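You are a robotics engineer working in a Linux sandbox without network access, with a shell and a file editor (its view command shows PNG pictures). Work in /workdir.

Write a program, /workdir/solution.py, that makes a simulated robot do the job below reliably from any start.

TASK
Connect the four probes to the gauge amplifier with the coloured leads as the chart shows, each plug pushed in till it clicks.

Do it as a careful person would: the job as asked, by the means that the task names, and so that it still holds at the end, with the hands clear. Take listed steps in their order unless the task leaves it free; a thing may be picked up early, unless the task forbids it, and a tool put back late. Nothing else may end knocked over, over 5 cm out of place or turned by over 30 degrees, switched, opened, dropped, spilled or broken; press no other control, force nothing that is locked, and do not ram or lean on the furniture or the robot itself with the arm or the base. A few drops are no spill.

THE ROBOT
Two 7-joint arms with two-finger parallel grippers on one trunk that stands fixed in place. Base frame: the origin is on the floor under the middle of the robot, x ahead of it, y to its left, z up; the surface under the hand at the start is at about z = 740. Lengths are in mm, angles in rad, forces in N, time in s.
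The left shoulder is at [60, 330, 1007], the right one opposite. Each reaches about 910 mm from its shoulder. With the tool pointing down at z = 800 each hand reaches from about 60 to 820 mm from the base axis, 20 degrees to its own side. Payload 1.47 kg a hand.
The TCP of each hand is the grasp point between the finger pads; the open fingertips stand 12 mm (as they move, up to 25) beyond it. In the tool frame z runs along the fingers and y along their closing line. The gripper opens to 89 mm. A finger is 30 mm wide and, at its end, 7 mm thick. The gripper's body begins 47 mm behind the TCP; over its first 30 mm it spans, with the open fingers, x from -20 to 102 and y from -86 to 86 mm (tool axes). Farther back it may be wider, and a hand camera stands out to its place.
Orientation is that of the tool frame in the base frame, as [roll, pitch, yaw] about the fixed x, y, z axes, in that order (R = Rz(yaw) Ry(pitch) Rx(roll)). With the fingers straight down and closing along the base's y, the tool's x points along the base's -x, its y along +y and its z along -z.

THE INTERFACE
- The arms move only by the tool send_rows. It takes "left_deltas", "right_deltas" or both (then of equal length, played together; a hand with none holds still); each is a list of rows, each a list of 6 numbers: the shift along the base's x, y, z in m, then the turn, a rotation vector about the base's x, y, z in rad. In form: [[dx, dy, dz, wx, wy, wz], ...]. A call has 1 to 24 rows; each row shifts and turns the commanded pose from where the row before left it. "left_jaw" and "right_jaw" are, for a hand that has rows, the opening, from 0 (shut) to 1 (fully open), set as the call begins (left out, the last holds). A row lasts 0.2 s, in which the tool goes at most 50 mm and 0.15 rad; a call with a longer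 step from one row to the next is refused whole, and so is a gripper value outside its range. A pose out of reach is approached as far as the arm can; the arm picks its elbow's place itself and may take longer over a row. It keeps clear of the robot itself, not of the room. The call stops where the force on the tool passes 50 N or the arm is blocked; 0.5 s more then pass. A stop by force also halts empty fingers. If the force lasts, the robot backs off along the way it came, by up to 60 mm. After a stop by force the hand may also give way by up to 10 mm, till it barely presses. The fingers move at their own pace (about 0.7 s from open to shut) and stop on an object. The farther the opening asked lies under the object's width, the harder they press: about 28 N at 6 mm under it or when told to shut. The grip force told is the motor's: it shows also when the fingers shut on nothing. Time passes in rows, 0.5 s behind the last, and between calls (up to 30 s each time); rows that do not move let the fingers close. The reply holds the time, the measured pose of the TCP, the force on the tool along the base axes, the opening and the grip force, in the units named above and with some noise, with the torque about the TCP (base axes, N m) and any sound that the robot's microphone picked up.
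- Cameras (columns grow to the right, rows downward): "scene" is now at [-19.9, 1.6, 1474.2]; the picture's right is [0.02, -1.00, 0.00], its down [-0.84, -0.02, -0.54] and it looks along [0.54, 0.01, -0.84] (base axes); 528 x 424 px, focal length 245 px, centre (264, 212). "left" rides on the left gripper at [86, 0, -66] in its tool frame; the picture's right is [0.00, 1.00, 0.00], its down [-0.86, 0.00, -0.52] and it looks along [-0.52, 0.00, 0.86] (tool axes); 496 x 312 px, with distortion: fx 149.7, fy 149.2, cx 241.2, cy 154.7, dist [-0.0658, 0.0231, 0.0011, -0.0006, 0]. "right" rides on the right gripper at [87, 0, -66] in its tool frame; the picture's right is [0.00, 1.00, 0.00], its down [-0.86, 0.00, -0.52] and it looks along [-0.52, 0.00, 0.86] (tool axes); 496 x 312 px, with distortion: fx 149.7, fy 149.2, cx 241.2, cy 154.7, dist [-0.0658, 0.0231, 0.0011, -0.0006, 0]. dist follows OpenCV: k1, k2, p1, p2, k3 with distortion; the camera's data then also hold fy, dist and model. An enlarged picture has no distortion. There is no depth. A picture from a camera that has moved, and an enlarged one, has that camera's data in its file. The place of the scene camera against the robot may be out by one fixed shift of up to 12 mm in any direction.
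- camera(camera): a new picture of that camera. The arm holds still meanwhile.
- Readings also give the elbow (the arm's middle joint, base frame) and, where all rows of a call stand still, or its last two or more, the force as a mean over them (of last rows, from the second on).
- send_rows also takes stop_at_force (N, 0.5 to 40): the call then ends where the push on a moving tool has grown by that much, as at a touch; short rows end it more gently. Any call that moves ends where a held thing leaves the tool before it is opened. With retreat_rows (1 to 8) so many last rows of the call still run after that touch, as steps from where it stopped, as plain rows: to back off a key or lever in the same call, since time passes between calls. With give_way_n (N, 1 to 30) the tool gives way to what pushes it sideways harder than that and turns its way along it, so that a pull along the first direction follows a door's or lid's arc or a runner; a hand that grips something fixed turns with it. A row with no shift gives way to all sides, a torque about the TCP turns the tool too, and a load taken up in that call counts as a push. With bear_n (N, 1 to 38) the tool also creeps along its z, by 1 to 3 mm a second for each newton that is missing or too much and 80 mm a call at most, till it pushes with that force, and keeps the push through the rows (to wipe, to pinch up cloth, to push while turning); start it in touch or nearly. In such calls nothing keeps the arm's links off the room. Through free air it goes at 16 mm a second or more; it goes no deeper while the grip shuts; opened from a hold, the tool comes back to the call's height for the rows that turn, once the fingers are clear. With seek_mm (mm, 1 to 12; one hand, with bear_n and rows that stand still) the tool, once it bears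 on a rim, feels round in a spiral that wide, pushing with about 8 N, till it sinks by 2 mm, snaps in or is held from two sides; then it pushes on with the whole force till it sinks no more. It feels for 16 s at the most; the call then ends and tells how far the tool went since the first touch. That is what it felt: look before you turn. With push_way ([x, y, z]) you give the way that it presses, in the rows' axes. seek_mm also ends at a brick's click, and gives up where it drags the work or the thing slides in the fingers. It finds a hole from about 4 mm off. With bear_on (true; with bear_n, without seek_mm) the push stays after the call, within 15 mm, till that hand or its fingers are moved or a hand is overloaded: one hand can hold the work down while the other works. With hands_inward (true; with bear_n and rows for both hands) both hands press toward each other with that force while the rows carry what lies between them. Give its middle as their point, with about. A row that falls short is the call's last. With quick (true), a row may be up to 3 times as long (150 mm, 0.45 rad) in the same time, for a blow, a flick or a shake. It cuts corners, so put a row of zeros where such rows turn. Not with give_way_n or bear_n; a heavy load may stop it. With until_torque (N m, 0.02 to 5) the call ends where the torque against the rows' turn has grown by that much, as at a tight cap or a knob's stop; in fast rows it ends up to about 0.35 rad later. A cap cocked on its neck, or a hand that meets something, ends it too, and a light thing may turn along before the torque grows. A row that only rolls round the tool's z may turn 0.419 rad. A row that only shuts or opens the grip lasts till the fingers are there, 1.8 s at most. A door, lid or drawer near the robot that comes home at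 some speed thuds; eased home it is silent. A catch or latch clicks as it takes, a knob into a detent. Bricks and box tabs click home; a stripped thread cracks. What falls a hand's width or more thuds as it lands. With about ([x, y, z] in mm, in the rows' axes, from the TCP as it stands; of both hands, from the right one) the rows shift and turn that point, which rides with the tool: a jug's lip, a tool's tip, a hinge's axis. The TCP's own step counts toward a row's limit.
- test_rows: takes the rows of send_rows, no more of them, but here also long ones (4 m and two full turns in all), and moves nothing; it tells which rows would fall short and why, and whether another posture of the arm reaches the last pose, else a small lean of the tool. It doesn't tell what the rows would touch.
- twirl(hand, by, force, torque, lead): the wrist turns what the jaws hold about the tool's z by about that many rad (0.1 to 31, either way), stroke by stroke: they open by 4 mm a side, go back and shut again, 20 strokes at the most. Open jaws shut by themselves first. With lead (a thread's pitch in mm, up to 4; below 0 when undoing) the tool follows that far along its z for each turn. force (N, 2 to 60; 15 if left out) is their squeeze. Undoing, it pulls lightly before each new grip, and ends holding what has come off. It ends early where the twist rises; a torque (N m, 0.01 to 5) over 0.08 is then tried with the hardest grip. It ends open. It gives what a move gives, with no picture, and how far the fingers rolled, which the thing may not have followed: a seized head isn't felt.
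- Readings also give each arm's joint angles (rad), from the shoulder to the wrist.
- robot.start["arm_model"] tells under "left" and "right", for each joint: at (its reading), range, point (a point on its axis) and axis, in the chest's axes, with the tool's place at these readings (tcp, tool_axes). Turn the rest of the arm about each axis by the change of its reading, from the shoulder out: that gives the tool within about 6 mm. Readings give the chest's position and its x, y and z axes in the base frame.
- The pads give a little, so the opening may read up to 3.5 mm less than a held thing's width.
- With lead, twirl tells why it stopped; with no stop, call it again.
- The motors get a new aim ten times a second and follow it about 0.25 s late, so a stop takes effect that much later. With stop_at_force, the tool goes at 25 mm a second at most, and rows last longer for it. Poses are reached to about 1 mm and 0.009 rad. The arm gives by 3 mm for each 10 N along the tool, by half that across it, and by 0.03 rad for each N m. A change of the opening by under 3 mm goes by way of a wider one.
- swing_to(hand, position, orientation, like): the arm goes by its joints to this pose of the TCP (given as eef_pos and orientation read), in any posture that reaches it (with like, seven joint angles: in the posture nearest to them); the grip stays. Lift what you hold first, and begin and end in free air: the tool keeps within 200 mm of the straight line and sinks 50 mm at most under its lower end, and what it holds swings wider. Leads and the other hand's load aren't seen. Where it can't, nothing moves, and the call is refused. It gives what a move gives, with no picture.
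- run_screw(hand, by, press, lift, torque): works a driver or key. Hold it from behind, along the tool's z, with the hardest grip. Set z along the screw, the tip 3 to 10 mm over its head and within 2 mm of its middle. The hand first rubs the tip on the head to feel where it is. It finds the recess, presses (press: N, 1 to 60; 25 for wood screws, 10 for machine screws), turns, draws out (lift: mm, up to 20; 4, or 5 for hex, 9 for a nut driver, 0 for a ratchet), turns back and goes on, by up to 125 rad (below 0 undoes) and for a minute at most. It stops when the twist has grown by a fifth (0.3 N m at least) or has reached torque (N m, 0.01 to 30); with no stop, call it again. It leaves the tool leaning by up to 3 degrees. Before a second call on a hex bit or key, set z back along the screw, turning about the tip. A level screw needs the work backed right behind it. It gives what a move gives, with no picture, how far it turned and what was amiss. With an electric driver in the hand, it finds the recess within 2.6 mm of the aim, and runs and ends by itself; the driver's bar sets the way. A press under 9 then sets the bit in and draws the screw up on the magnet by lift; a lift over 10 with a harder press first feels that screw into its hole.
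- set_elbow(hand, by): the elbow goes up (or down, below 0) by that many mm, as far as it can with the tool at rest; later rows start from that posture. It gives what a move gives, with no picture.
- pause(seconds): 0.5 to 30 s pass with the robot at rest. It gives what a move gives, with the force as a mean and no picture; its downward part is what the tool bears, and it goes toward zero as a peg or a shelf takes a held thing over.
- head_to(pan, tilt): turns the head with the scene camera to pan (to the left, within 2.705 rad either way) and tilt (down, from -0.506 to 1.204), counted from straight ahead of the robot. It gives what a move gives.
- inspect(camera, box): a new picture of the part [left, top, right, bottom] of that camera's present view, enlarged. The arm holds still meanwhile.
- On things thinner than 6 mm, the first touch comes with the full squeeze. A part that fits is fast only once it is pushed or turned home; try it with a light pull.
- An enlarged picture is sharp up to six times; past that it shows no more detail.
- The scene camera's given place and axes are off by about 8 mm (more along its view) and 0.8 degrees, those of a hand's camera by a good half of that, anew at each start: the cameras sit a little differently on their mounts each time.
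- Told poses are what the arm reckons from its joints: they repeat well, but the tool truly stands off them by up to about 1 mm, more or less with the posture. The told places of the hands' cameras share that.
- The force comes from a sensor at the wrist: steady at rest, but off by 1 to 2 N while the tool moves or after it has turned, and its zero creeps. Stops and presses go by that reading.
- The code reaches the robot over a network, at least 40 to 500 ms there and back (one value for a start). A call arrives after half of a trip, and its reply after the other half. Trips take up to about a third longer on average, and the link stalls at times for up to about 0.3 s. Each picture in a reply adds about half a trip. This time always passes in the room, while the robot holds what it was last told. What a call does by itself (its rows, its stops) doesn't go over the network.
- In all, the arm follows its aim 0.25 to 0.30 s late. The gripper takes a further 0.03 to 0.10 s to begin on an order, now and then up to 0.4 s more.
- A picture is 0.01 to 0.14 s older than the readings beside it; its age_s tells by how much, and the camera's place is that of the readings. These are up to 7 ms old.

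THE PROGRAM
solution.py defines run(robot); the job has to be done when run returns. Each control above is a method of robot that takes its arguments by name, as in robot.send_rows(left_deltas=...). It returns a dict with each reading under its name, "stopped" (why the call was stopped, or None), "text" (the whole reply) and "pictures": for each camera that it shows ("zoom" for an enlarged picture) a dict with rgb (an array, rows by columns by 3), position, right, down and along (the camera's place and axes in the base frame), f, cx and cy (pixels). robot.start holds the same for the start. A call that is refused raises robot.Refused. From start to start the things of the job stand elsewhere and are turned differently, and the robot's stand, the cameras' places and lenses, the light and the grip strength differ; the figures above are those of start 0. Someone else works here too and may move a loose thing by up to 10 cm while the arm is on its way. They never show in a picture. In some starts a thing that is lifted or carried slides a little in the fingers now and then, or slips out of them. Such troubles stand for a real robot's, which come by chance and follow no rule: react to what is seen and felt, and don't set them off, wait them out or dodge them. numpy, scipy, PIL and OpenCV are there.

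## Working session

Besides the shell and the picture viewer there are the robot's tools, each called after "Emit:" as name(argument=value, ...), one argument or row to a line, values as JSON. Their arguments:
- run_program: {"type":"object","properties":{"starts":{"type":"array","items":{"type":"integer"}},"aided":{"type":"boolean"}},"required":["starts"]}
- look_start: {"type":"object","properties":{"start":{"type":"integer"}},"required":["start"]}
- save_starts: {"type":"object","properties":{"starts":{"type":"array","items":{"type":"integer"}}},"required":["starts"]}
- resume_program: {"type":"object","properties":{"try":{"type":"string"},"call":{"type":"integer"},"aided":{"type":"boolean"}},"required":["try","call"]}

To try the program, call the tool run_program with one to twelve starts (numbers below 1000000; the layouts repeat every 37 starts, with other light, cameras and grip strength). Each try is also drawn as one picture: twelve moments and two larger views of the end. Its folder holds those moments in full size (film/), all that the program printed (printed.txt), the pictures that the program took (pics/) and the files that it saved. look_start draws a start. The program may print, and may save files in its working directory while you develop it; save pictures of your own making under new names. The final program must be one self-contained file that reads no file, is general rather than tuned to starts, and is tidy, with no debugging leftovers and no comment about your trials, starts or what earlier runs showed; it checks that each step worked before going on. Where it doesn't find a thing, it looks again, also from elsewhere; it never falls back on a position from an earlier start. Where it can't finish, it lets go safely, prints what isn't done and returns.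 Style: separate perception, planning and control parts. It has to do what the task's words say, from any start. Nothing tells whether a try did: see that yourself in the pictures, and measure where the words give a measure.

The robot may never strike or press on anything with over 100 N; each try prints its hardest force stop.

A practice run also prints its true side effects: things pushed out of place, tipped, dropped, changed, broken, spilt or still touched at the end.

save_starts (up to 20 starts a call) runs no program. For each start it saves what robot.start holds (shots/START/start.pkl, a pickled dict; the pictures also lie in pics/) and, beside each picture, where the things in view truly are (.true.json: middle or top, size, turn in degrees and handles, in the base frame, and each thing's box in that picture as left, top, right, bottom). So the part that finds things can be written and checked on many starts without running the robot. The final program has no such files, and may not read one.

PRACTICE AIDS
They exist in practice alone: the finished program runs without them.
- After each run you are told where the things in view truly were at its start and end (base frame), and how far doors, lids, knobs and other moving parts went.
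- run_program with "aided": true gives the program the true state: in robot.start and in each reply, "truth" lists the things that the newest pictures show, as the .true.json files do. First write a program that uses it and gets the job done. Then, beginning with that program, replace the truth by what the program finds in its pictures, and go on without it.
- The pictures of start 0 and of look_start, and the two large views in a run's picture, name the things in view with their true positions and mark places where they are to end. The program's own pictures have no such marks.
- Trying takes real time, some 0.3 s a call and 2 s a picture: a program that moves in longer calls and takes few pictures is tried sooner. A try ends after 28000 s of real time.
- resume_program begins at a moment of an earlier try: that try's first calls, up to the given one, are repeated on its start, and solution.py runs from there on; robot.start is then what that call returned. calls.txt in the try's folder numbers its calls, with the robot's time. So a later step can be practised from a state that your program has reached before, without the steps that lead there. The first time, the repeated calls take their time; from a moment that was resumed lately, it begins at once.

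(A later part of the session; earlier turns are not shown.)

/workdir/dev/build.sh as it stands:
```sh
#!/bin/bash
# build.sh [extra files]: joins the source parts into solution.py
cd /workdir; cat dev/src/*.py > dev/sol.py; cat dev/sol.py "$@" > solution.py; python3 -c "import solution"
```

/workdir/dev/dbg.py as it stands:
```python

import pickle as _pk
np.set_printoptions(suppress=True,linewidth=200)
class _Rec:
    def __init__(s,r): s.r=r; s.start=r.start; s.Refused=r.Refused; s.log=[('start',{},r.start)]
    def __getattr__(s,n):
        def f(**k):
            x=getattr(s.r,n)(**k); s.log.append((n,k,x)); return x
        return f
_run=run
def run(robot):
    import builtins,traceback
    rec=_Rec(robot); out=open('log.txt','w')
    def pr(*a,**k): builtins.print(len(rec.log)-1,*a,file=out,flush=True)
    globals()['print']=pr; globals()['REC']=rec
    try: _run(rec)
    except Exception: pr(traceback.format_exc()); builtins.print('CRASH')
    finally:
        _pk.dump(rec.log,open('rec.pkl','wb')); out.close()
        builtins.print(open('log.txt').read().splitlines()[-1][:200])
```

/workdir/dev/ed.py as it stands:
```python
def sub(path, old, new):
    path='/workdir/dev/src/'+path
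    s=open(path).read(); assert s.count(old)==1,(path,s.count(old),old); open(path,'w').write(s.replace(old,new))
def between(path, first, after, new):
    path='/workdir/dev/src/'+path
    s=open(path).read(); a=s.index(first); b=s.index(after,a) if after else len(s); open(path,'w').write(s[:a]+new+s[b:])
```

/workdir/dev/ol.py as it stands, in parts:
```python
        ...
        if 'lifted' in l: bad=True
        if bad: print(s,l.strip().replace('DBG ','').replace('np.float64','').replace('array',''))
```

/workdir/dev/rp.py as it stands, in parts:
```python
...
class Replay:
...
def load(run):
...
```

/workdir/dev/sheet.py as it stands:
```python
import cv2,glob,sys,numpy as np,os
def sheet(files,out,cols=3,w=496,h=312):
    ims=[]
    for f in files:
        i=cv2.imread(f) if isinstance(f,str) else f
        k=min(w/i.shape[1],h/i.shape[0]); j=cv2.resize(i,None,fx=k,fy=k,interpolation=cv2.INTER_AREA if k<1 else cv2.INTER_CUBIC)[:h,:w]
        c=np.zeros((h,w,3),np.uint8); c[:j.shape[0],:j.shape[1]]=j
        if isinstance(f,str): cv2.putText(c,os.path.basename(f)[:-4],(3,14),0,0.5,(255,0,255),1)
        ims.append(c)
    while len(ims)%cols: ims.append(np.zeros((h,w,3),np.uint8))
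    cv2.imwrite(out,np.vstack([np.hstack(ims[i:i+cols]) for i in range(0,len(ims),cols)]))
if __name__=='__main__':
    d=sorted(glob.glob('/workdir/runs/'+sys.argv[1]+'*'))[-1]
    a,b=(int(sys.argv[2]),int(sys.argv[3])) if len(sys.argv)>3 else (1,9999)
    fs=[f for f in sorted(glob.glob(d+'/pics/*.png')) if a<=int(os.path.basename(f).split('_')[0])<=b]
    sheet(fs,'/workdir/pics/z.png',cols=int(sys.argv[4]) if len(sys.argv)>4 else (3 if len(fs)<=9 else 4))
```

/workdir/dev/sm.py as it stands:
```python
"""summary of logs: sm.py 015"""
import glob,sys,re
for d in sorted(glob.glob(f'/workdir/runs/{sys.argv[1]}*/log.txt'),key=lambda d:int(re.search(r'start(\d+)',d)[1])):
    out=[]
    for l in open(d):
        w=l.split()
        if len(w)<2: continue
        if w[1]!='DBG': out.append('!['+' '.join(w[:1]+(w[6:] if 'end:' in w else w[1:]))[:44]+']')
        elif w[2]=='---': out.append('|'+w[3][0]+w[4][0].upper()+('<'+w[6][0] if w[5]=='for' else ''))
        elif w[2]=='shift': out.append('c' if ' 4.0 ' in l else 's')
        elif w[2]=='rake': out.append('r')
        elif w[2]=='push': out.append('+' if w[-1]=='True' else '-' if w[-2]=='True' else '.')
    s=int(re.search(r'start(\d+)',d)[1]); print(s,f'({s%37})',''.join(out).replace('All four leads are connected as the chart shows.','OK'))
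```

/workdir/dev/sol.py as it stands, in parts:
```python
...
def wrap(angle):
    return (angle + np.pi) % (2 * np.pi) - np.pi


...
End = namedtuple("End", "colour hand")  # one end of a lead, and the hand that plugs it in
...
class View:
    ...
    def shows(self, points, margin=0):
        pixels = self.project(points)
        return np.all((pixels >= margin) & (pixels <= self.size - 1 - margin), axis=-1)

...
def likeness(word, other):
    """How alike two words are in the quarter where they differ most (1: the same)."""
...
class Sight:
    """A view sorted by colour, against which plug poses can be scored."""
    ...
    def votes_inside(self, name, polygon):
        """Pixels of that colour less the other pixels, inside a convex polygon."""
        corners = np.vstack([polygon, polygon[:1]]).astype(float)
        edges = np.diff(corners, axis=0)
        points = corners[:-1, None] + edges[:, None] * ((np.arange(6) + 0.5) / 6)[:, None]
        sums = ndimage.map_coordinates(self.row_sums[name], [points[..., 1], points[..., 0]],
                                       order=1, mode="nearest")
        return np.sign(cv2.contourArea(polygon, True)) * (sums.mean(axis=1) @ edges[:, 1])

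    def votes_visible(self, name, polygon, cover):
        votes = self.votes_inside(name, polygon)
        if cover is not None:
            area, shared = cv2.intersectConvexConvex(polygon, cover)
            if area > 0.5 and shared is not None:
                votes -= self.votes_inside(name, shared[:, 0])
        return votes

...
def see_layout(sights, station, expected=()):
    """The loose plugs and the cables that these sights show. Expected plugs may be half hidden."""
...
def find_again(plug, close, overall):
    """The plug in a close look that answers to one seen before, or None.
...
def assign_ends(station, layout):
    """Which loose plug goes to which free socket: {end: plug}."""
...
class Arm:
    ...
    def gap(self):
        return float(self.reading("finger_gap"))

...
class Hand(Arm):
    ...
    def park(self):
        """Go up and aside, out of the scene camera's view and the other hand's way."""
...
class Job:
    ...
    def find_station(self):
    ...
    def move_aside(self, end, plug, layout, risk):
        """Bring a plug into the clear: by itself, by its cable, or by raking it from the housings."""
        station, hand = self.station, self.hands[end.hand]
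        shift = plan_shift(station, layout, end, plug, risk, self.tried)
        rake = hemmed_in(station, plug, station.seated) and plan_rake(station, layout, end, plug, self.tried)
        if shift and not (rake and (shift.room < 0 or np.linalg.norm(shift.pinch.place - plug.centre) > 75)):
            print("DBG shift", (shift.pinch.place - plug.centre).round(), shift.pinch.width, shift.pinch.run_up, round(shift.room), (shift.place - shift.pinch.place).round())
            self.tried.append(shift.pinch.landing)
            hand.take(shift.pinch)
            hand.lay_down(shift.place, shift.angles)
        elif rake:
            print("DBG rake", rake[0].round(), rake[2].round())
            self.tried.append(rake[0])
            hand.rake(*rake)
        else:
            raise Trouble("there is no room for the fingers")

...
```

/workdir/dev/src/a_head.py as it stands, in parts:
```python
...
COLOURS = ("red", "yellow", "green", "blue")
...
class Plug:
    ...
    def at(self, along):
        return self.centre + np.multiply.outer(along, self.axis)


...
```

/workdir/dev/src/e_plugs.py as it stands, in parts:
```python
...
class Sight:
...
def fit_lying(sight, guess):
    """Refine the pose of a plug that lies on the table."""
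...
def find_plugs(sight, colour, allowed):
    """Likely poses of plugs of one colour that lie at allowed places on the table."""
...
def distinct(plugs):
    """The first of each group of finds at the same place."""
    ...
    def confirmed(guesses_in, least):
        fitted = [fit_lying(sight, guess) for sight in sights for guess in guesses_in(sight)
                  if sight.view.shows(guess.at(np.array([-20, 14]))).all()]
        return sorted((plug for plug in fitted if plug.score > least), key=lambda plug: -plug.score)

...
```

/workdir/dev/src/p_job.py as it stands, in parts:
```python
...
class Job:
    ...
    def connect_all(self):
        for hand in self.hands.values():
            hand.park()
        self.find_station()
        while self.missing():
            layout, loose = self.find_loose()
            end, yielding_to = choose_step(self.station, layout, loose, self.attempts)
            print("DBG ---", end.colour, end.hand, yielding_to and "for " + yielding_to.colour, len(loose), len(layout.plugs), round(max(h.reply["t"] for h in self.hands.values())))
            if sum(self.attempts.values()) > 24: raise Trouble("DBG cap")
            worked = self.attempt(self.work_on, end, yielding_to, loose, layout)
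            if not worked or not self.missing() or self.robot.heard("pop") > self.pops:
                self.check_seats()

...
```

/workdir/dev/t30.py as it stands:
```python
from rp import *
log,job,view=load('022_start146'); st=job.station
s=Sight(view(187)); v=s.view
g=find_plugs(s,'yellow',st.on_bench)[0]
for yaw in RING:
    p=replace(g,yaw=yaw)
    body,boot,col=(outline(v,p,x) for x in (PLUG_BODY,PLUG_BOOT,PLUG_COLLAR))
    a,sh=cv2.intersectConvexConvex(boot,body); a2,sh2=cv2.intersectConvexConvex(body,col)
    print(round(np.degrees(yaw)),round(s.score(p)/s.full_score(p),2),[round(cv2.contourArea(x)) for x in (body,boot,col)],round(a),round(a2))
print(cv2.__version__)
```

```bash
cd /workdir/dev && cp sol.py v022.py && python3 - <<'E'
from ed import *
between('e_plugs.py','        corners = np.vstack([polygon, polygon[:1]])','    def votes_visible','''        x, y = polygon.T.astype(float)
        count = max(16, int(np.ptp(y)))
        rows = y.min() + (np.arange(count) + 0.5) * np.ptp(y) / count
        part = (rows[:, None] - y) / (np.roll(y, 1) - y + 1e-9)
        crosses, columns = (part >= 0) & (part <= 1), x + part * (np.roll(x, 1) - x)
        ends = [np.where(crosses, columns, x.max()).min(axis=1), np.where(crosses, columns, x.min()).max(axis=1)]
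        left, right = ndimage.map_coordinates(self.row_sums[name], [[rows, rows], ends], order=1, mode="nearest")
        return float(np.mean(right - left)) * np.ptp(y)

''')
sub('p_job.py','round(shift.room)','np.round(shift.room)')
E
./build.sh dev/dbg.py; python3 t30.py | awk '{printf "%s:%s ", $1,$2}'; cat > t31.py <<'E'
"""old vs new perception on the recordings"""
from rp import *
import v022 as old, time, re
old.print=sol.print=lambda *a,**k:None
R={'old':[], 'new':[]}; H={'old':[], 'new':[]}; T={'old':0,'new':0}
for d in sorted(glob.glob('/workdir/runs/'+sys.argv[1]+'_start*')):
    log,job,view=load(d.split('/')[-1]); st=job.station; sol.print=old.print
    for w in [l.split() for l in open(d+'/log.txt')]:
        if len(w)<4: continue
        if w[2]=='---': end=End(w[3],w[4]); i=int(w[0])
        if w[2]=='push' and w[-1]=='True': st.seated.add(end)
        if w[2]=='close' and log[i][1].get('camera')=='scene':
            j=int(w[0])
            for n,M in (('old',old),('new',sol)):
                t=time.time()
                ov=M.see_layout([M.Sight(view(i-1)),M.Sight(view(i))],st); loose=M.assign_ends(st,ov)
                if end not in loose: print(n,d[-3:],i,'missing'); continue
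                cl=M.see_layout([M.Sight(view(j))],st,loose.values()); p=M.find_again(loose[end],cl,ov); T[n]+=time.time()-t
                q=loose[end]
                R[n].append([np.linalg.norm(p.centre-q.centre),abs(np.degrees(wrap(p.yaw-q.yaw))),q.score,p.score,8-len(st.seated)-len(loose),len(ov.plugs)-len(loose),min(x.score for x in loose.values())])
                if n=='new' and (R[n][-1][0]>3.5 or R[n][-1][1]>8 or R[n][-1][4] or R[n][-1][5]): print(d[-3:],i,j,end,np.array(R[n][-1]))
for n in R:
    r=np.array(R[n]); print(n,len(r),round(T[n])); print(np.percentile(r,[0,5,50,95,100],axis=0))
E
time python3 t31.py 022
```

```text
0:0.09 18:0.18 36:0.28 54:0.34 72:0.43 90:0.43 108:0.34 126:0.27 144:0.24 162:0.23 180:0.22 198:0.25 216:0.3 234:0.4 252:0.66 270:0.67 288:0.33 306:0.2 324:0.12 342:0.07 4.12.0: old 136 60
[[0.12 0.01 0.63 0.53 0.   0.   0.63]
 [0.37 0.16 0.68 0.75 0.   0.   0.66]
 [1.03 2.04 0.76 0.8  0.   0.   0.72]
 [2.04 4.3  0.86 0.85 0.   0.   0.81]
 [3.67 6.69 0.92 0.86 0.   1.   0.89]]
new 136 82
[[0.1  0.15 0.63 0.73 0.   0.   0.63]
 [0.27 0.34 0.68 0.75 0.   0.   0.67]
 [0.95 1.68 0.76 0.8  0.   0.   0.72]
 [1.79 3.51 0.86 0.84 0.   0.   0.81]
 [3.38 4.3  0.91 0.98 0.   0.   0.88]]
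real	4m1.477s
user	4m0.240s
sys	0m1.524s
```

```bash
cd /workdir/dev && python3 - <<'E'
from ed import *
between('e_plugs.py','    def confirmed(guesses_in, least):','    cables = {colour: np.vstack([cable_points','''    finds = []
    for sight in sights:
        fresh = [guess for colour in COLOURS for guess in find_plugs(sight, colour, station.on_bench)]
        for guesses, least, credit in ((expected, 0.28, 0.15), (fresh, 0.6 if expected else 0.44, 0.0)):
            fitted = [fit_lying(sight, guess) for guess in guesses
                      if sight.view.shows(guess.at(np.array([-20, 14]))).all()]
            finds += [(plug.score + credit, plug) for plug in fitted if plug.score > least]
    plugs = distinct(plug for _, plug in sorted(finds, key=lambda find: -find[0]))
''')
E
./build.sh dev/dbg.py; cat > t32.py <<'E'
"""margins of the chart reading on the recordings"""
from rp import *
import os
for d in sorted(glob.glob('/workdir/runs/'+sys.argv[1]+'_start*')):
    log=pickle.load(open(d+'/rec.pkl','rb'))
    sol.print=lambda *a,**k:None
    out=[]
    def ml(words,sets,_m=match_labels):
        t=np.max([[[likeness(w,l) for l in ls] for w in words] for ls in sets],axis=0); s=np.sort(t,axis=1)
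        out.append(f"{s[:,-1].min():.2f}/{(s[:,-1]-s[:,-2]).min():.2f}"); return _m(words,sets)
    sol.match_labels=ml
    job=Job(Replay(log))
    try:
        for h in job.hands.values(): h.park()
        job.find_station()
        print(d[-3:],out,list(job.station.wiring.values()),sum(l[0]=='head_to' for l in log))
    except Exception as e: print(d[-3:],'x',type(e).__name__)
E
time python3 t32.py '0[12][2578]' 2>&1 | grep -v " x " | column -c 200
```

```text
bash: column: command not found

real	6m57.668s
user	6m54.046s
sys	0m3.758s
```

```bash
cd /workdir/dev && (OMP_NUM_THREADS=1 python3 t32.py '022' > /tmp/a.txt 2>&1 & OMP_NUM_THREADS=1 python3 t32.py '015' > /tmp/b.txt 2>&1; wait); cat /tmp/a.txt /tmp/b.txt | cut -c1-32 | paste - - - -; cat /tmp/a.txt /tmp/b.txt | cut -c32- | sort | uniq -c
```

```text
119 ['0.93/0.77', '0.96/0.31'] [	120 ['0.89/0.78', '0.98/0.32'] [	126 ['0.88/0.77', '0.95/0.33'] [	129 ['0.82/0.67', '0.96/0.29'] [
131 ['0.86/0.78', '0.97/0.31'] [	134 ['0.79/0.65', '0.95/0.26'] [	135 ['0.84/0.83', '0.96/0.34'] [	136 ['0.93/0.85', '0.97/0.30'] [
137 ['0.89/0.84', '0.97/0.28'] [	138 ['0.81/0.81', '0.96/0.32'] [	141 ['0.83/0.78', '0.95/0.25'] [	146 ['0.80/0.73', '0.92/0.30'] [
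t38 ['0.91/0.83', '0.94/0.32'] [	t40 x IndexError	t41 ['0.85/0.69', '0.94/0.28'] [	t45 ['0.91/0.69', '0.98/0.32'] [
t47 x IndexError	t48 ['0.83/0.82', '0.98/0.27'] [	t53 ['0.84/0.83', '0.96/0.27'] [	t54 ['0.92/0.74', '0.96/0.29'] [
t61 ['0.88/0.81', '0.97/0.30'] [	t66 ['0.89/0.82', '0.92/0.24'] [	t72 ['0.90/0.73', '0.95/0.28'] [	t73 ['0.72/0.61', '0.96/0.30'] [
      2 
     22 [0, 1, 3, 2, 2, 0, 1, 4] 2
```

```bash
cd /workdir/dev && cat > t33.py <<'E'
from rp import *
import traceback
for r in sys.argv[1:]:
    log=pickle.load(open(f'/workdir/runs/{r}/rec.pkl','rb'))
    print([l[0][:4] for l in log[:50]])
    job=Job(Replay(log))
    try:
        for h in job.hands.values(): h.park()
        job.find_station()
    except Exception: print(traceback.format_exc()[-900:])
E
python3 t33.py 015_start40 015_start47
```

```text
['star', 'send', 'send', 'head', 'came', 'insp', 'insp', 'send', 'insp', 'send', 'insp', 'send', 'insp', 'send', 'insp', 'send', 'insp', 'send', 'send', 'insp', 'send', 'insp', 'send', 'insp', 'send', 'insp', 'send', 'insp', 'send', 'head', 'came', 'insp', 'insp', 'insp', 'send', 'insp', 'send', 'send', 'send', 'send', 'send', 'insp', 'send', 'send', 'send', 'send', 'send', 'insp', 'send', 'insp']
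DBG cal left [ 1.95 -2.9  -1.27  0.   -0.   -0.  ] [554.7 142.  846.1] 20 0.13
DBG cal right [ 1.21 -0.87  5.31  0.   -0.   -0.  ] [ 556.4 -158.6  792.1] 25 0.06
^^^^^^^^^
  File "/workdir/dev/sol.py", line 1425, in measure_panel
    hand.park()
    ~~~~~~~~~^^
  File "/workdir/dev/sol.py", line 1231, in park
    self.take_posture(self.PARKED_JOINTS)
    ~~~~~~~~~~~~~~~~~^^^^^^^^^^^^^^^^^^^^
  File "/workdir/dev/sol.py", line 1190, in take_posture
    self.reply = self.robot.swing_to(hand=self.name, position=self.place.tolist(), like=list(joints),
                 ~~~~~~~~~~~~~~~~~~~^^^^^^^^^^^^^^^^^^^^^^^^^^^^^^^^^^^^^^^^^^^^^^^^^^^^^^^^^^^^^^^^^
                                     orientation=self.reading("orientation").tolist())
                                     ^^^^^^^^^^^^^^^^^^^^^^^^^^^^^^^^^^^^^^^^^^^^^^^^^
  File "/workdir/dev/sol.py", line 1048, in call
    reply = getattr(self.robot, control)(**arguments)
  File "/workdir/dev/rp.py", line 15, in f
    while s.log[j][0]!=n: j+=1
          ~~~~~^^^
IndexError: list index out of range

['star', 'send', 'send', 'head', 'came', 'insp', 'insp', 'send', 'insp', 'send', 'insp', 'send', 'insp', 'send', 'insp', 'send', 'insp', 'send', 'send', 'insp', 'send', 'insp', 'send', 'insp', 'send', 'insp', 'send', 'insp', 'send', 'head', 'came', 'insp', 'insp', 'insp', 'send', 'insp', 'send', 'send', 'send', 'send', 'send', 'send', 'send', 'insp', 'insp', 'send', 'insp', 'send', 'send', 'send']
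DBG cal left [ 1.18  1.83 -0.62 -0.    0.   -0.  ] [605.2  90.8 846.3] 20 0.13
DBG cal right [ 0.64 -0.2  -3.23 -0.   -0.01  0.  ] [ 607.  -209.5  791.9] 25 0.2
^^^^^^^^^
  File "/workdir/dev/sol.py", line 1425, in measure_panel
    hand.park()
    ~~~~~~~~~^^
  File "/workdir/dev/sol.py", line 1231, in park
    self.take_posture(self.PARKED_JOINTS)
    ~~~~~~~~~~~~~~~~~^^^^^^^^^^^^^^^^^^^^
  File "/workdir/dev/sol.py", line 1190, in take_posture
    self.reply = self.robot.swing_to(hand=self.name, position=self.place.tolist(), like=list(joints),
                 ~~~~~~~~~~~~~~~~~~~^^^^^^^^^^^^^^^^^^^^^^^^^^^^^^^^^^^^^^^^^^^^^^^^^^^^^^^^^^^^^^^^^
                                     orientation=self.reading("orientation").tolist())
                                     ^^^^^^^^^^^^^^^^^^^^^^^^^^^^^^^^^^^^^^^^^^^^^^^^^
  File "/workdir/dev/sol.py", line 1048, in call
    reply = getattr(self.robot, control)(**arguments)
  File "/workdir/dev/rp.py", line 15, in f
    while s.log[j][0]!=n: j+=1
          ~~~~~^^^
IndexError: list index out of range
```

```bash
cd /workdir/dev && cat > inj.py <<'E'

class _Faulty:
    """practice only: lets a carried thing fall now and then"""
    def __init__(s,r):
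        s.r=r; s.start=r.start; s.Refused=r.Refused; s.gap={'left':89,'right':89}; s.jaw={'left':1,'right':1}; s.n=0
        s.rng=np.random.default_rng(int(np.asarray(r.start['pictures']['scene']['rgb']).sum())%100000)
    def __getattr__(s,n): return getattr(s.r,n)
    def send_rows(s,**k):
        h='left' if 'left_deltas' in k else 'right'; rows=k[h+'_deltas']; s.jaw[h]=k.get(h+'_jaw',s.jaw[h])
        p=0.3 if len(rows)>12 and 'stop_at_force' not in k else 0.1
        if s.jaw[h]==0 and s.gap[h]>2 and len(rows)>=2 and s.n<4 and s.rng.random()<p:
            s.n+=1; c=int(s.rng.integers(1,len(rows)+1)); k[h+'_deltas']=rows[:c]
            texts=[s.r.send_rows(**k)['text']]
            for j in (0.27,0.0):
                x=s.r.send_rows(**{h+'_deltas':[[0]*6],h+'_jaw':j}); texts.append(x['text'])
            x=dict(x); x['stopped']='left the tool'; x['text']='\n'.join(texts)
            print('INJ drop',h,c,len(rows),x[h+'_eef_pos'])
        else: x=s.r.send_rows(**k)
        s.gap[h]=x[h+'_finger_gap']
        return x
_run2=run
def run(robot): _run2(_Faulty(robot))
E
sed -i 's/values()) > 24: raise/values()) > 40: raise/' src/p_job.py; ./build.sh dev/dbg.py dev/inj.py
```

```text
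(no output)
```

Emit:
run_program(
  starts=[148,149,150,151,153,154,155,158],
  aided=true,
)

```text
start 148: the program ran to its end; ended at 868 s after 426 calls; force stops 0; side effects: none; picture: runs/023_start148/film.png
truly, at the start (base frame, mm): red lead middle [415.0, 41.0, 745.0]; red plug middle [392.0, 324.0, 747.0], turned 179.0 degrees; red plug middle [451.0, -241.0, 747.0], turned 1.0 degrees; yellow lead middle [305.0, 79.0, 742.0]; yellow plug middle [310.0, 365.0, 747.0], turned 3.0 degrees; yellow plug middle [301.0, -207.0, 747.0], turned 3.0 degrees; blue lead middle [438.0, 76.0, 742.0]; blue plug middle [444.0, 354.0, 747.0], turned 178.0 degrees; blue plug middle [435.0, -202.0, 747.0], turned 0.0 degrees; green lead middle [363.0, -60.0, 743.0]; green plug middle [325.0, 215.0, 747.0], turned -172.0 degrees; green plug middle [410.0, -333.0, 747.0], turned 11.0 degrees; wiring chart middle [765.0, -63.0, 908.0], turned -89.0 degrees
truly, at the end (base frame, mm): red lead middle [385.0, 42.0, 772.0]; red plug middle [489.0, 218.0, 847.0], turned -94.0 degrees; red plug middle [490.0, -159.0, 792.0], turned -95.0 degrees; yellow lead middle [365.0, 82.0, 778.0]; yellow plug middle [489.0, 167.0, 846.0], turned -64.0 degrees; yellow plug middle [491.0, -68.0, 792.0], turned -91.0 degrees; blue lead middle [362.0, -67.0, 752.0]; blue plug middle [341.0, 148.0, 747.0], turned -167.0 degrees; blue plug middle [491.0, -251.0, 792.0], turned -91.0 degrees; green lead middle [363.0, -21.0, 770.0]; green plug middle [491.0, 62.0, 845.0], turned 14.0 degrees; green plug middle [491.0, -114.0, 791.0], turned 114.0 degrees; rest post middle [435.0, 810.0, 778.0], turned -90.0 degrees; data tag middle [360.0, 810.0, 757.0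], turned -90.0 degrees
418 Not done: no loose plug is in sight that can be handled. Still to be plugged in: the blue lead at the probes.

start 149: the program ran to its end; ended at 860 s after 407 calls; force stops 0; side effects: none; picture: runs/023_start149/film.png
truly, at the start (base frame, mm): red lead middle [481.0, -24.0, 742.0]; red plug middle [475.0, 262.0, 747.0], turned -179.0 degrees; red plug middle [491.0, -309.0, 747.0], turned 2.0 degrees; yellow lead middle [363.0, 18.0, 742.0]; yellow plug middle [346.0, 304.0, 747.0], turned 7.0 degrees; yellow plug middle [380.0, -267.0, 747.0], turned 7.0 degrees; blue lead middle [551.0, -106.0, 744.0]; blue plug middle [585.0, 165.0, 747.0], turned 163.0 degrees; blue plug middle [559.0, -383.0, 747.0], turned 4.0 degrees; green lead middle [544.0, 64.0, 743.0]; green plug middle [539.0, 340.0, 747.0], turned 0.0 degrees; green plug middle [575.0, -205.0, 747.0], turned -149.0 degrees
truly, at the end (base frame, mm): red lead middle [466.0, 20.0, 752.0]; red plug middle [568.0, 197.0, 747.0], turned -116.0 degrees; red plug middle [591.0, -160.0, 792.0], turned -86.0 degrees; yellow lead middle [477.0, 68.0, 768.0]; yellow plug middle [590.0, 167.0, 846.0], turned -50.0 degrees; yellow plug middle [591.0, -68.0, 792.0], turned -79.0 degrees; blue lead middle [493.0, -68.0, 772.0]; blue plug middle [591.0, 114.0, 846.0], turned -45.0 degrees; blue plug middle [591.0, -252.0, 793.0], turned -84.0 degrees; green lead middle [465.0, 30.0, 754.0]; green plug middle [570.0, 235.0, 747.0], turned 127.0 degrees; green plug middle [591.0, -114.0, 792.0], turned 90.0 degrees
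401 Not done: no loose plug is in sight that can be handled. Still to be plugged in: the red lead at the probes, the green lead at the probes.

start 150: the program ran to its end; ended at 527 s after 304 calls; force stops 0; side effects: none; picture: runs/023_start150/film.png
truly, at the start (base frame, mm): red lead middle [381.0, -48.0, 742.0]; red plug middle [394.0, 238.0, 747.0], turned 177.0 degrees; red plug middle [371.0, -333.0, 747.0], turned -2.0 degrees; yellow lead middle [342.0, 118.0, 743.0]; yellow plug middle [395.0, 396.0, 747.0], turned -13.0 degrees; yellow plug middle [270.0, -153.0, 747.0], turned 167.0 degrees; blue lead middle [438.0, -71.0, 743.0]; blue plug middle [453.0, 206.0, 747.0], turned 176.0 degrees; blue plug middle [426.0, -348.0, 747.0], turned -2.0 degrees; green lead middle [308.0, 20.0, 742.0]; green plug middle [318.0, 296.0, 747.0], turned 17.0 degrees; green plug middle [311.0, -257.0, 747.0], turned 1.0 degrees; wiring chart middle [768.0, -4.0, 908.0], turned -91.0 degrees
truly, at the end (base frame, mm): red lead middle [398.0, 50.0, 772.0]; red plug middle [489.0, 218.0, 846.0], turned -88.0 degrees; red plug middle [491.0, -160.0, 793.0], turned -78.0 degrees; yellow lead middle [358.0, 61.0, 777.0]; yellow plug middle [491.0, 166.0, 846.0], turned -82.0 degrees; yellow plug middle [491.0, -68.0, 792.0], turned -90.0 degrees; blue lead middle [389.0, -62.0, 779.0]; blue plug middle [491.0, 114.0, 846.0], turned 95.0 degrees; blue plug middle [491.0, -252.0, 792.0], turned 92.0 degrees; green lead middle [361.0, -10.0, 777.0]; green plug middle [491.0, 62.0, 846.0], turned 88.0 degrees; green plug middle [491.0, -114.0, 792.0], turned 79.0 degrees; rest post middle [435.0, 810.0, 778.0], turned -90.0 degrees
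300 All four leads are connected as the chart shows.

start 151: the program ran to its end; ended at 394 s after 212 calls; force stops 0; side effects: none; picture: runs/023_start151/film.png
truly, at the start (base frame, mm): red lead middle [479.0, 43.0, 743.0]; red plug middle [528.0, 325.0, 747.0], turned 161.0 degrees; red plug middle [440.0, -238.0, 747.0], turned 176.0 degrees; yellow lead middle [346.0, 71.0, 742.0]; yellow plug middle [379.0, 355.0, 747.0], turned -3.0 degrees; yellow plug middle [313.0, -213.0, 747.0], turned -3.0 degrees; blue lead middle [464.0, -32.0, 743.0]; blue plug middle [427.0, 240.0, 747.0], turned 8.0 degrees; blue plug middle [461.0, -307.0, 747.0], turned 1.0 degrees; green lead middle [436.0, 92.0, 742.0]; green plug middle [489.0, 365.0, 747.0], turned 164.0 degrees; green plug middle [390.0, -181.0, 747.0], turned -6.0 degrees; wiring chart middle [807.0, -30.0, 908.0], turned -90.0 degrees
truly, at the end (base frame, mm): red lead middle [441.0, 36.0, 771.0]; red plug middle [541.0, 218.0, 846.0], turned 85.0 degrees; red plug middle [541.0, -160.0, 792.0], turned -90.0 degrees; yellow lead middle [407.0, 63.0, 778.0]; yellow plug middle [541.0, 166.0, 846.0], turned -84.0 degrees; yellow plug middle [541.0, -68.0, 792.0], turned -91.0 degrees; blue lead middle [437.0, -64.0, 781.0]; blue plug middle [541.0, 114.0, 846.0], turned 89.0 degrees; blue plug middle [541.0, -252.0, 792.0], turned -90.0 degrees; green lead middle [417.0, 6.0, 777.0]; green plug middle [541.0, 62.0, 846.0], turned 89.0 degrees; green plug middle [541.0, -114.0, 792.0], turned -91.0 degrees; data tag middle [410.0, 810.0, 757.0], turned -90.0 degrees
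206 All four leads are connected as the chart shows.

start 153: the program ran to its end; ended at 498 s after 271 calls; force stops 0; side effects: none; picture: runs/023_start153/film.png
truly, at the start (base frame, mm): red lead middle [495.0, 204.0, 742.0]; red plug middle [564.0, 482.0, 747.0], turned 165.0 degrees; red plug middle [425.0, -72.0, 747.0], turned -14.0 degrees; yellow lead middle [319.0, 192.0, 742.0]; yellow plug middle [320.0, 478.0, 747.0], turned 4.0 degrees; yellow plug middle [319.0, -94.0, 747.0], turned 4.0 degrees; blue lead middle [450.0, 153.0, 744.0]; blue plug middle [435.0, 428.0, 747.0], turned 177.0 degrees; blue plug middle [469.0, -123.0, 747.0], turned 3.0 degrees; green lead middle [418.0, 144.0, 742.0]; green plug middle [492.0, 409.0, 747.0], turned 163.0 degrees; green plug middle [359.0, -126.0, 747.0], turned -13.0 degrees; wiring chart middle [809.0, 90.0, 908.0], turned -90.0 degrees
truly, at the end (base frame, mm): red lead middle [433.0, 135.0, 782.0]; red plug middle [541.0, 318.0, 846.0], turned -55.0 degrees; red plug middle [541.0, -60.0, 792.0], turned -91.0 degrees; yellow lead middle [408.0, 160.0, 777.0]; yellow plug middle [541.0, 266.0, 846.0], turned -87.0 degrees; yellow plug middle [541.0, 32.0, 792.0], turned 61.0 degrees; blue lead middle [439.0, 46.0, 773.0]; blue plug middle [540.0, 214.0, 845.0], turned 77.0 degrees; blue plug middle [541.0, -152.0, 792.0], turned -90.0 degrees; green lead middle [429.0, 100.0, 776.0]; green plug middle [541.0, 162.0, 846.0], turned 80.0 degrees; green plug middle [541.0, -14.0, 792.0], turned -87.0 degrees
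263 All four leads are connected as the chart shows.

start 154: the program ran to its end; ended at 507 s after 296 calls; force stops 0; side effects: none; picture: runs/023_start154/film.png
truly, at the start (base frame, mm): red lead middle [374.0, 11.0, 742.0]; red plug middle [372.0, 297.0, 747.0], turned 180.0 degrees; red plug middle [380.0, -274.0, 747.0], turned 2.0 degrees; yellow lead middle [289.0, 118.0, 742.0]; yellow plug middle [299.0, 403.0, 747.0], turned 1.0 degrees; yellow plug middle [279.0, -168.0, 747.0], turned 2.0 degrees; blue lead middle [431.0, -42.0, 743.0]; blue plug middle [427.0, 236.0, 747.0], turned -180.0 degrees; blue plug middle [439.0, -319.0, 747.0], turned 2.0 degrees; green lead middle [323.0, -71.0, 742.0]; green plug middle [342.0, 207.0, 747.0], turned 164.0 degrees; green plug middle [306.0, -347.0, 747.0], turned -1.0 degrees; wiring chart middle [759.0, -10.0, 908.0], turned -90.0 degrees
truly, at the end (base frame, mm): red lead middle [387.0, 32.0, 778.0]; red plug middle [491.0, 218.0, 846.0], turned -88.0 degrees; red plug middle [491.0, -160.0, 792.0], turned 89.0 degrees; yellow lead middle [357.0, 64.0, 778.0]; yellow plug middle [491.0, 166.0, 846.0], turned 58.0 degrees; yellow plug middle [490.0, -68.0, 792.0], turned -88.0 degrees; blue lead middle [394.0, -62.0, 774.0]; blue plug middle [491.0, 114.0, 846.0], turned 87.0 degrees; blue plug middle [491.0, -252.0, 792.0], turned -90.0 degrees; green lead middle [368.0, 13.0, 777.0]; green plug middle [491.0, 62.0, 846.0], turned -94.0 degrees; green plug middle [491.0, -114.0, 792.0], turned -90.0 degrees; rest post middle [435.0, 810.0, 778.0], turned -90.0 degrees; data tag middle [360.0, 810.0, 757.0], turned -90.0 degrees
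288 All four leads are connected as the chart shows.

start 155: the program ran to its end; ended at 397 s after 249 calls; force stops 0; side effects: none; picture: runs/023_start155/film.png
truly, at the start (base frame, mm): red lead middle [423.0, 101.0, 742.0]; red plug middle [405.0, 387.0, 747.0], turned -177.0 degrees; red plug middle [445.0, -183.0, 747.0], turned 5.0 degrees; yellow lead middle [342.0, 113.0, 743.0]; yellow plug middle [335.0, 398.0, 747.0], turned 4.0 degrees; yellow plug middle [357.0, -171.0, 747.0], turned -164.0 degrees; blue lead middle [503.0, -57.0, 743.0]; blue plug middle [505.0, 221.0, 747.0], turned 179.0 degrees; blue plug middle [506.0, -334.0, 747.0], turned 1.0 degrees; green lead middle [367.0, 15.0, 742.0]; green plug middle [380.0, 294.0, 747.0], turned 180.0 degrees; green plug middle [342.0, -261.0, 747.0], turned 1.0 degrees; wiring chart middle [810.0, 93.0, 908.0], turned -90.0 degrees
truly, at the end (base frame, mm): red lead middle [439.0, 83.0, 774.0]; red plug middle [541.0, 268.0, 846.0], turned -94.0 degrees; red plug middle [541.0, -110.0, 792.0], turned -48.0 degrees; yellow lead middle [412.0, 123.0, 779.0]; yellow plug middle [541.0, 216.0, 846.0], turned 89.0 degrees; yellow plug middle [540.0, -18.0, 793.0], turned 76.0 degrees; blue lead middle [443.0, -15.0, 774.0]; blue plug middle [541.0, 164.0, 846.0], turned 87.0 degrees; blue plug middle [541.0, -202.0, 792.0], turned -80.0 degrees; green lead middle [425.0, 56.0, 777.0]; green plug middle [541.0, 112.0, 846.0], turned -104.0 degrees; green plug middle [541.0, -64.0, 792.0], turned -79.0 degrees
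241 All four leads are connected as the chart shows.

start 158: the program ran to its end; ended at 830 s after 414 calls; force stops 0; side effects: none; picture: runs/023_start158/film.png
truly, at the start (base frame, mm): red lead middle [577.0, 56.0, 742.0]; red plug middle [605.0, 341.0, 747.0], turned 176.0 degrees; red plug middle [565.0, -229.0, 747.0], turned -3.0 degrees; yellow lead middle [356.0, 27.0, 742.0]; yellow plug middle [371.0, 312.0, 747.0], turned 1.0 degrees; yellow plug middle [342.0, -259.0, 747.0], turned 1.0 degrees; blue lead middle [510.0, -162.0, 743.0]; blue plug middle [541.0, 115.0, 747.0], turned 174.0 degrees; blue plug middle [481.0, -437.0, 747.0], turned -5.0 degrees; green lead middle [505.0, -58.0, 742.0]; green plug middle [504.0, 221.0, 747.0], turned 175.0 degrees; green plug middle [509.0, -335.0, 747.0], turned 0.0 degrees
truly, at the end (base frame, mm): red lead middle [493.0, -9.0, 770.0]; red plug middle [591.0, 168.0, 846.0], turned 84.0 degrees; red plug middle [591.0, -210.0, 792.0], turned -91.0 degrees; yellow lead middle [458.0, 10.0, 778.0]; yellow plug middle [591.0, 116.0, 846.0], turned -74.0 degrees; yellow plug middle [591.0, -118.0, 792.0], turned -88.0 degrees; blue lead middle [487.0, -114.0, 784.0]; blue plug middle [591.0, 64.0, 845.0], turned 73.0 degrees; blue plug middle [591.0, -302.0, 792.0], turned 78.0 degrees; green lead middle [463.0, -77.0, 773.0]; green plug middle [591.0, 12.0, 846.0], turned 102.0 degrees; green plug middle [591.0, -164.0, 792.0], turned 94.0 degrees; data tag middle [460.0, 760.0, 757.0], turned -90.0 degrees; rest post middle [535.0, 760.0, 778.0], turned -90.0 degrees
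406 All four leads are connected as the chart shows.
```

```bash
cd /workdir; python3 dev/sm.py 023
```

```text
148 (0) |rRr|rL![49 INJ drop left 17 24 [395.5, 218.5, 890.6]]![50 the left arm stopped short.]|gLs|bLs|bL![92 INJ drop left 2 17 [469.6, 114.1, 866.2]]-![96 the plug is no longer in the fingers.]|bLr|bLr![118 INJ drop left 1 16 [439.6, 167.2, 868.2]]![119 the left arm stopped short.]|bLc![135 INJ drop left 6 6 [352.8, 159.2, 765.4]]|gRs|rL+|gR+|gL+|yR+|yL+|bR<rs|bR<rs|rR+|bR+|bLc![317 the plug is not in its socket.]![322 the plug is not in its socket.]|yRc|yR+|rL+|bLc|bLs![418 Not done: no loose plug is in sight that]
149 (1) |gRr|bLr|bL+|gL![77 INJ drop left 17 24 [474.7, 81.1, 884.1]]![78 the left arm stopped short.]|gLr|gLc|gRs|rR![128 INJ drop right 21 22 [560.1, -159.9, 810]![129 the right arm stopped short.]|rRc|rR+|bR+|rL![188 INJ drop left 15 22 [495.0, 217.7, 890.1]![189 the left arm stopped short.]|rL+|gL![214 the plug is not where it was.]|gL![223 the plug is not where it was.]|gR+|yR+|yL+|gLr![283 something is under the fingers.]![290 the plug is not in its socket.]|rLc![301 something is under the fingers.]|rLc![314 something is under the fingers.]|rLc![327 something is under the fingers.]|gLr![339 something is under the fingers.]|rLc![352 something is under the fingers.]|gLr|rLc![376 something is under the fingers.]![401 Not done: no loose plug is in sight that]
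150 (2) |bLc|bL![53 INJ drop left 19 23 [459.4, 114.7, 891.2]]![54 the left arm stopped short.]|bLc![67 something is under the fingers.]|bLc|bR+|rR![113 INJ drop right 11 17 [477.6, -159.7, 811]-+|rL+|bLc![160 the plug is not in its socket.]|rRr|rRr|rRc|yL+|yR+|gR+|gL+|rR+|bL+![300 All four leads are connected as the char]
151 (3) |gL![38 INJ drop left 1 24 [487.6, 356.9, 778.8]]![39 the left arm stopped short.]|gL+|rL![72 INJ drop left 16 17 [531.5, 218.1, 865.2]]+|rR+|bR+|gR+|bLs|bL![149 INJ drop left 4 4 [507.7, 115.1, 863.9]]![150 the left arm stopped short.]|bL+|yL+|yR+![206 All four leads are connected as the char]
153 (5) |gL+|bL+|rL+|rRs|bR+|rRs![119 INJ drop right 5 6 [364.0, -35.8, 790.9]]![120 the right arm stopped short.]|rRc|gR+|yR![164 INJ drop right 4 24 [326.3, -76.5, 808.2]![165 the right arm stopped short.]|yR+|yL+|rRs|rR![223 INJ drop right 13 24 [408.6, -52.2, 826.]![224 the right arm stopped short.]|rRc![240 INJ drop right 2 6 [341.6, -50.5, 774.9]]|rR+![263 All four leads are connected as the char]
154 (6) |bL+|rR![55 INJ drop right 10 24 [376.4, -209.2, 821.]![56 the right arm stopped short.]|bRs|rR+|bR+|gLs|rL![125 INJ drop left 13 23 [373.5, 233.1, 876.4]![126 the left arm stopped short.]|rL+|gL+|gRc|gR+|yR![205 INJ drop right 1 2 [461.8, -67.0, 811.3]]![206 the right arm stopped short.]|yRc|yRc|yL![248 INJ drop left 6 24 [312.4, 373.7, 823.8]]![249 the left arm stopped short.]|yL+|yR+![288 All four leads are connected as the char]
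155 (7) |bLr|rR![50 INJ drop right 3 24 [434.6, -176.7, 798.0]![51 the right arm stopped short.]|rR+|bR![79 INJ drop right 9 24 [423.9, -309.6, 810.2]![80 the right arm stopped short.]|bR![94 INJ drop right 1 2 [513.0, -202.9, 811.8]]![95 the right arm stopped short.]|bR![107 INJ drop right 1 19 [499.7, -264.4, 778.]![108 the right arm stopped short.]|bL+|bRs|gL+|rL+|gR+|yR+|yL+|bR+![241 All four leads are connected as the char]
158 (10) |rRr|rLs|bLs![65 INJ drop left 3 17 [531.7, 117.3, 791.2]]![66 the left arm stopped short.]|bLs|gL![93 INJ drop left 2 2 [568.9, 12.2, 866.4]]![94 the left arm stopped short.]|gLc|gL![123 INJ drop left 1 2 [563.2, 12.4, 865.8]]![124 the left arm stopped short.]|gLc|gLc|bL![166 INJ drop left 16 18 [558.5, 63.8, 865.0]]![167 the left arm stopped short.]|bLc|rL+|rR+|gR+|yL+|yRs|yR-![279 the plug is no longer in the fingers.]|bR+|bL+|gLs|yRc|yRc|yRs|yR+|gL+![406 All four leads are connected as the char]
```

```bash
cd /workdir; sed 's/DBG //; s/np.float64//g; s/array//g' runs/023_start150/log.txt | sed -n '18,200p' | cut -c1-130 | grep -v "take\|held"
```

```text
59 seated 3.7 5.4 -0.93
59 seated 3.2 0.1 -0.95
59 seated -2.8 121.6 -0.91
61 --- blue left None 8 8 100
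63 close [478.7 123.4 747. ] [-0.2 -0.4  0. ] 0 328 -3 0.85
63 shift [-38.  21.  18.] 4.0 0.0 25.0 [-62. -85.   0.]
67 The blue lead, left end: something is under the fingers.
71 seated -18.3 5.8 -0.5
71 seated -70.0 34.2 -0.25
71 seated -13.9 0.0 -0.56
71 seated -30.3 2.1 -0.64
72 seated 4.0 6.4 -0.93
72 seated 3.7 6.0 -0.93
72 seated 3.2 2.5 -0.96
72 seated 3.7 30.4 -0.93
74 --- blue left None 8 8 121
76 close [479.  128.9 747. ] [ 0.1 -0.7  0. ] 0 326 -4 0.84
76 shift [-48.  28.  18.] 4.0 0.0 16.0 [-62. -85.   0.]
89 --- blue right None 8 8 150
91 close [ 434.4 -248.7  747. ] [ 0.6 -0.6  0. ] 0 299 -1 0.77
98 push [-23.2 -92.6  71.6] [-11.1   1.1   3.3] False True
102 seated 0.2 0.1 0.83
105 --- red right None 7 7 177
107 close [ 377.4 -329.8  747. ] [-0.  -1.9  0. ] 0 264 -4 0.74
113 INJ drop right 11 17 [477.6, -159.7, 811.2]
114 push [-29.3  -0.6  71.2] [-0.1 -0.1  0.2] True False
119 push [-24.3  -0.5  71.7] [-15.5  -1.8   5. ] False True
123 seated 0.5 0.3 0.84
126 --- red left None 6 6 215
128 close [398.6 236.8 747. ] [0.2 0.4 0. ] 0 93 2 0.82
136 push [-22.8  79.  125. ] [-16.2   2.8   6.8] False True
140 seated 0.5 -0.1 0.88
143 --- blue left None 5 5 243
145 close [471.5 130.4 747. ] [-0.3 -0.5  0. ] 0 18 -1 0.83
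145 shift [-34. -15.  18.] 4.0 0.0 30.0 [-85.  62.   0.]
157 seated 1.8 -0.1 0.82
157 seated -71.6 39.0 -0.26
157 seated -13.9 0.0 -0.57
157 seated -30.2 2.1 -0.64
158 seated 3.8 -1.6 -0.92
158 seated 14.2 1.5 -0.55
158 seated 4.2 1.7 -0.94
158 seated 0.0 0.5 0.77
160 seated -33.0 1.9 -0.41
160 The red lead, right end: the plug is not in its socket.
165 --- red right None 6 6 279
167 close [489.4 -84.4 747. ] [ 0.6 -0.9  0. ] 0 246 -2 0.79
167 rake [471.  73. 769.] [-91.  -0.   0.]
176 --- red right None 6 6 306
178 close [489.9 -88.2 747. ] [ 0.5 -0.3  0. ] 0 281 -4 0.82
178 rake [478. -28. 769.] [-98.  -0.   0.]
187 --- red right None 6 6 332
189 close [467.  -83.7 747. ] [0.1 0.8 0. ] 0 351 0 0.81
189 shift [-34.  13.  18.] 4.0 0.0 26.0 [ -32. -100.    0.]
202 --- yellow left None 6 6 359
204 close [392.  396.2 747. ] [1. 1. 0.] 0 79 2 0.82
211 push [-23.6  26.8 125.3] [-3.   0.4  0.8] True True
215 seated -0.4 -0.2 0.91
218 --- yellow right None 5 5 386
220 close [ 275.4 -178.4  747. ] [ 0.1 -0.2  0. ] 0 250 0 0.77
228 push [-25.6  91.6  70.8] [-12.5  -2.1   3.5] False True
232 seated 0.8 0.3 0.84
235 --- green right None 4 4 416
237 close [ 313.2 -253.1  747. ] [ 0.1 -1.   0. ] 0 267 -2 0.72
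244 push [-24.   45.5  71.3] [-12.7  -1.    3.5] False True
248 seated -0.1 0.2 0.81
251 --- green left None 3 3 444
253 close [317.2 291.4 747. ] [0.8 1.3 0. ] 0 83 1 0.78
260 push [-23.7 -77.3 124.7] [-12.2   2.1   2.1] False True
264 seated -0.1 -0.3 0.87
267 --- red right None 2 2 470
269 close [ 432. -199.  747.] [0.2 0.  0. ] 0 322 -1 0.79
276 push [-21.8  -0.4  72. ] [-13.   -0.3   3.9] False True
280 seated 0.1 0.2 0.82
283 --- blue left None 1 1 498
285 close [256.6 190.9 747. ] [-0.4  1.4  0. ] 0 104 3 0.81
293 push [-24.  -25.5 124.7] [-13.7   1.6   5.3] False True
297 seated 0.2 -0.3 0.89
299 seated 2.2 -0.5 0.83
299 seated 0.2 -0.4 0.83
299 seated -0.5 -0.1 0.78
299 seated -0.6 -0.3 0.83
300 seated -0.2 -0.5 0.75
300 seated 0.7 -0.7 0.79
300 seated 0.1 -0.6 0.74
300 seated 0.5 0.6 0.77
300 All four leads are connected as the chart shows.
```

```bash
cd /workdir/dev; cat jl.py; python3 - <<'E'
import pickle
for s in (148,149,150,158):
    log=pickle.load(open(f'/workdir/runs/023_start{s}/rec.pkl','rb'))
    print(s,[(i,l[7:40]) for i,(n,k,r) in enumerate(log) for l in r['text'].splitlines() if l.startswith('heard')])
E
```

```text
"""joint extremes per run"""
from rp import *
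for d in sorted(glob.glob('/workdir/runs/'+sys.argv[1]+'_*')):
    log=pickle.load(open(d+'/rec.pkl','rb')); out=[d.split('start')[1]]
    for h in SIDE:
        J=np.array([x[h+'_joint angles'] for n,k,x in log[3:] if n=='send_rows'])
        out+=[h[0],abs(J[:,[0,2]]).max(0).round(1),J[:,3].max().round(2),J[:,6].min().round(2)]
    out+=[[i for i,(n,k,x) in enumerate(log) if 'out of reach' in x['text']]]
    F=max(np.linalg.norm(x[h+'_wrist_force']) for n,k,x in log if n=='send_rows' for h in SIDE)
    print(*out,'F',round(F),Counter(l for n,k,x in log for l in x['text'].splitlines() if l.startswith('heard')).most_common())
148 [(50, 'thud'), (163, 'snap'), (179, 'snap'), (195, 'snap'), (211, 'snap'), (227, 'snap'), (267, 'snap'), (283, 'snap'), (309, 'pop, thud'), (313, 'pop'), (350, 'snap'), (366, 'snap')]
149 [(65, 'snap'), (160, 'snap'), (176, 'snap'), (189, 'thud'), (205, 'snap'), (239, 'snap'), (255, 'snap'), (271, 'snap'), (281, 'pop')]
150 [(54, 'thud'), (98, 'snap'), (119, 'snap'), (136, 'snap'), (156, 'pop, thud'), (211, 'snap'), (228, 'snap'), (244, 'snap'), (260, 'snap'), (276, 'snap'), (293, 'snap')]
158 [(124, 'thud'), (199, 'snap'), (216, 'snap'), (232, 'snap'), (248, 'snap'), (295, 'snap'), (311, 'snap'), (383, 'snap'), (399, 'snap')]
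```

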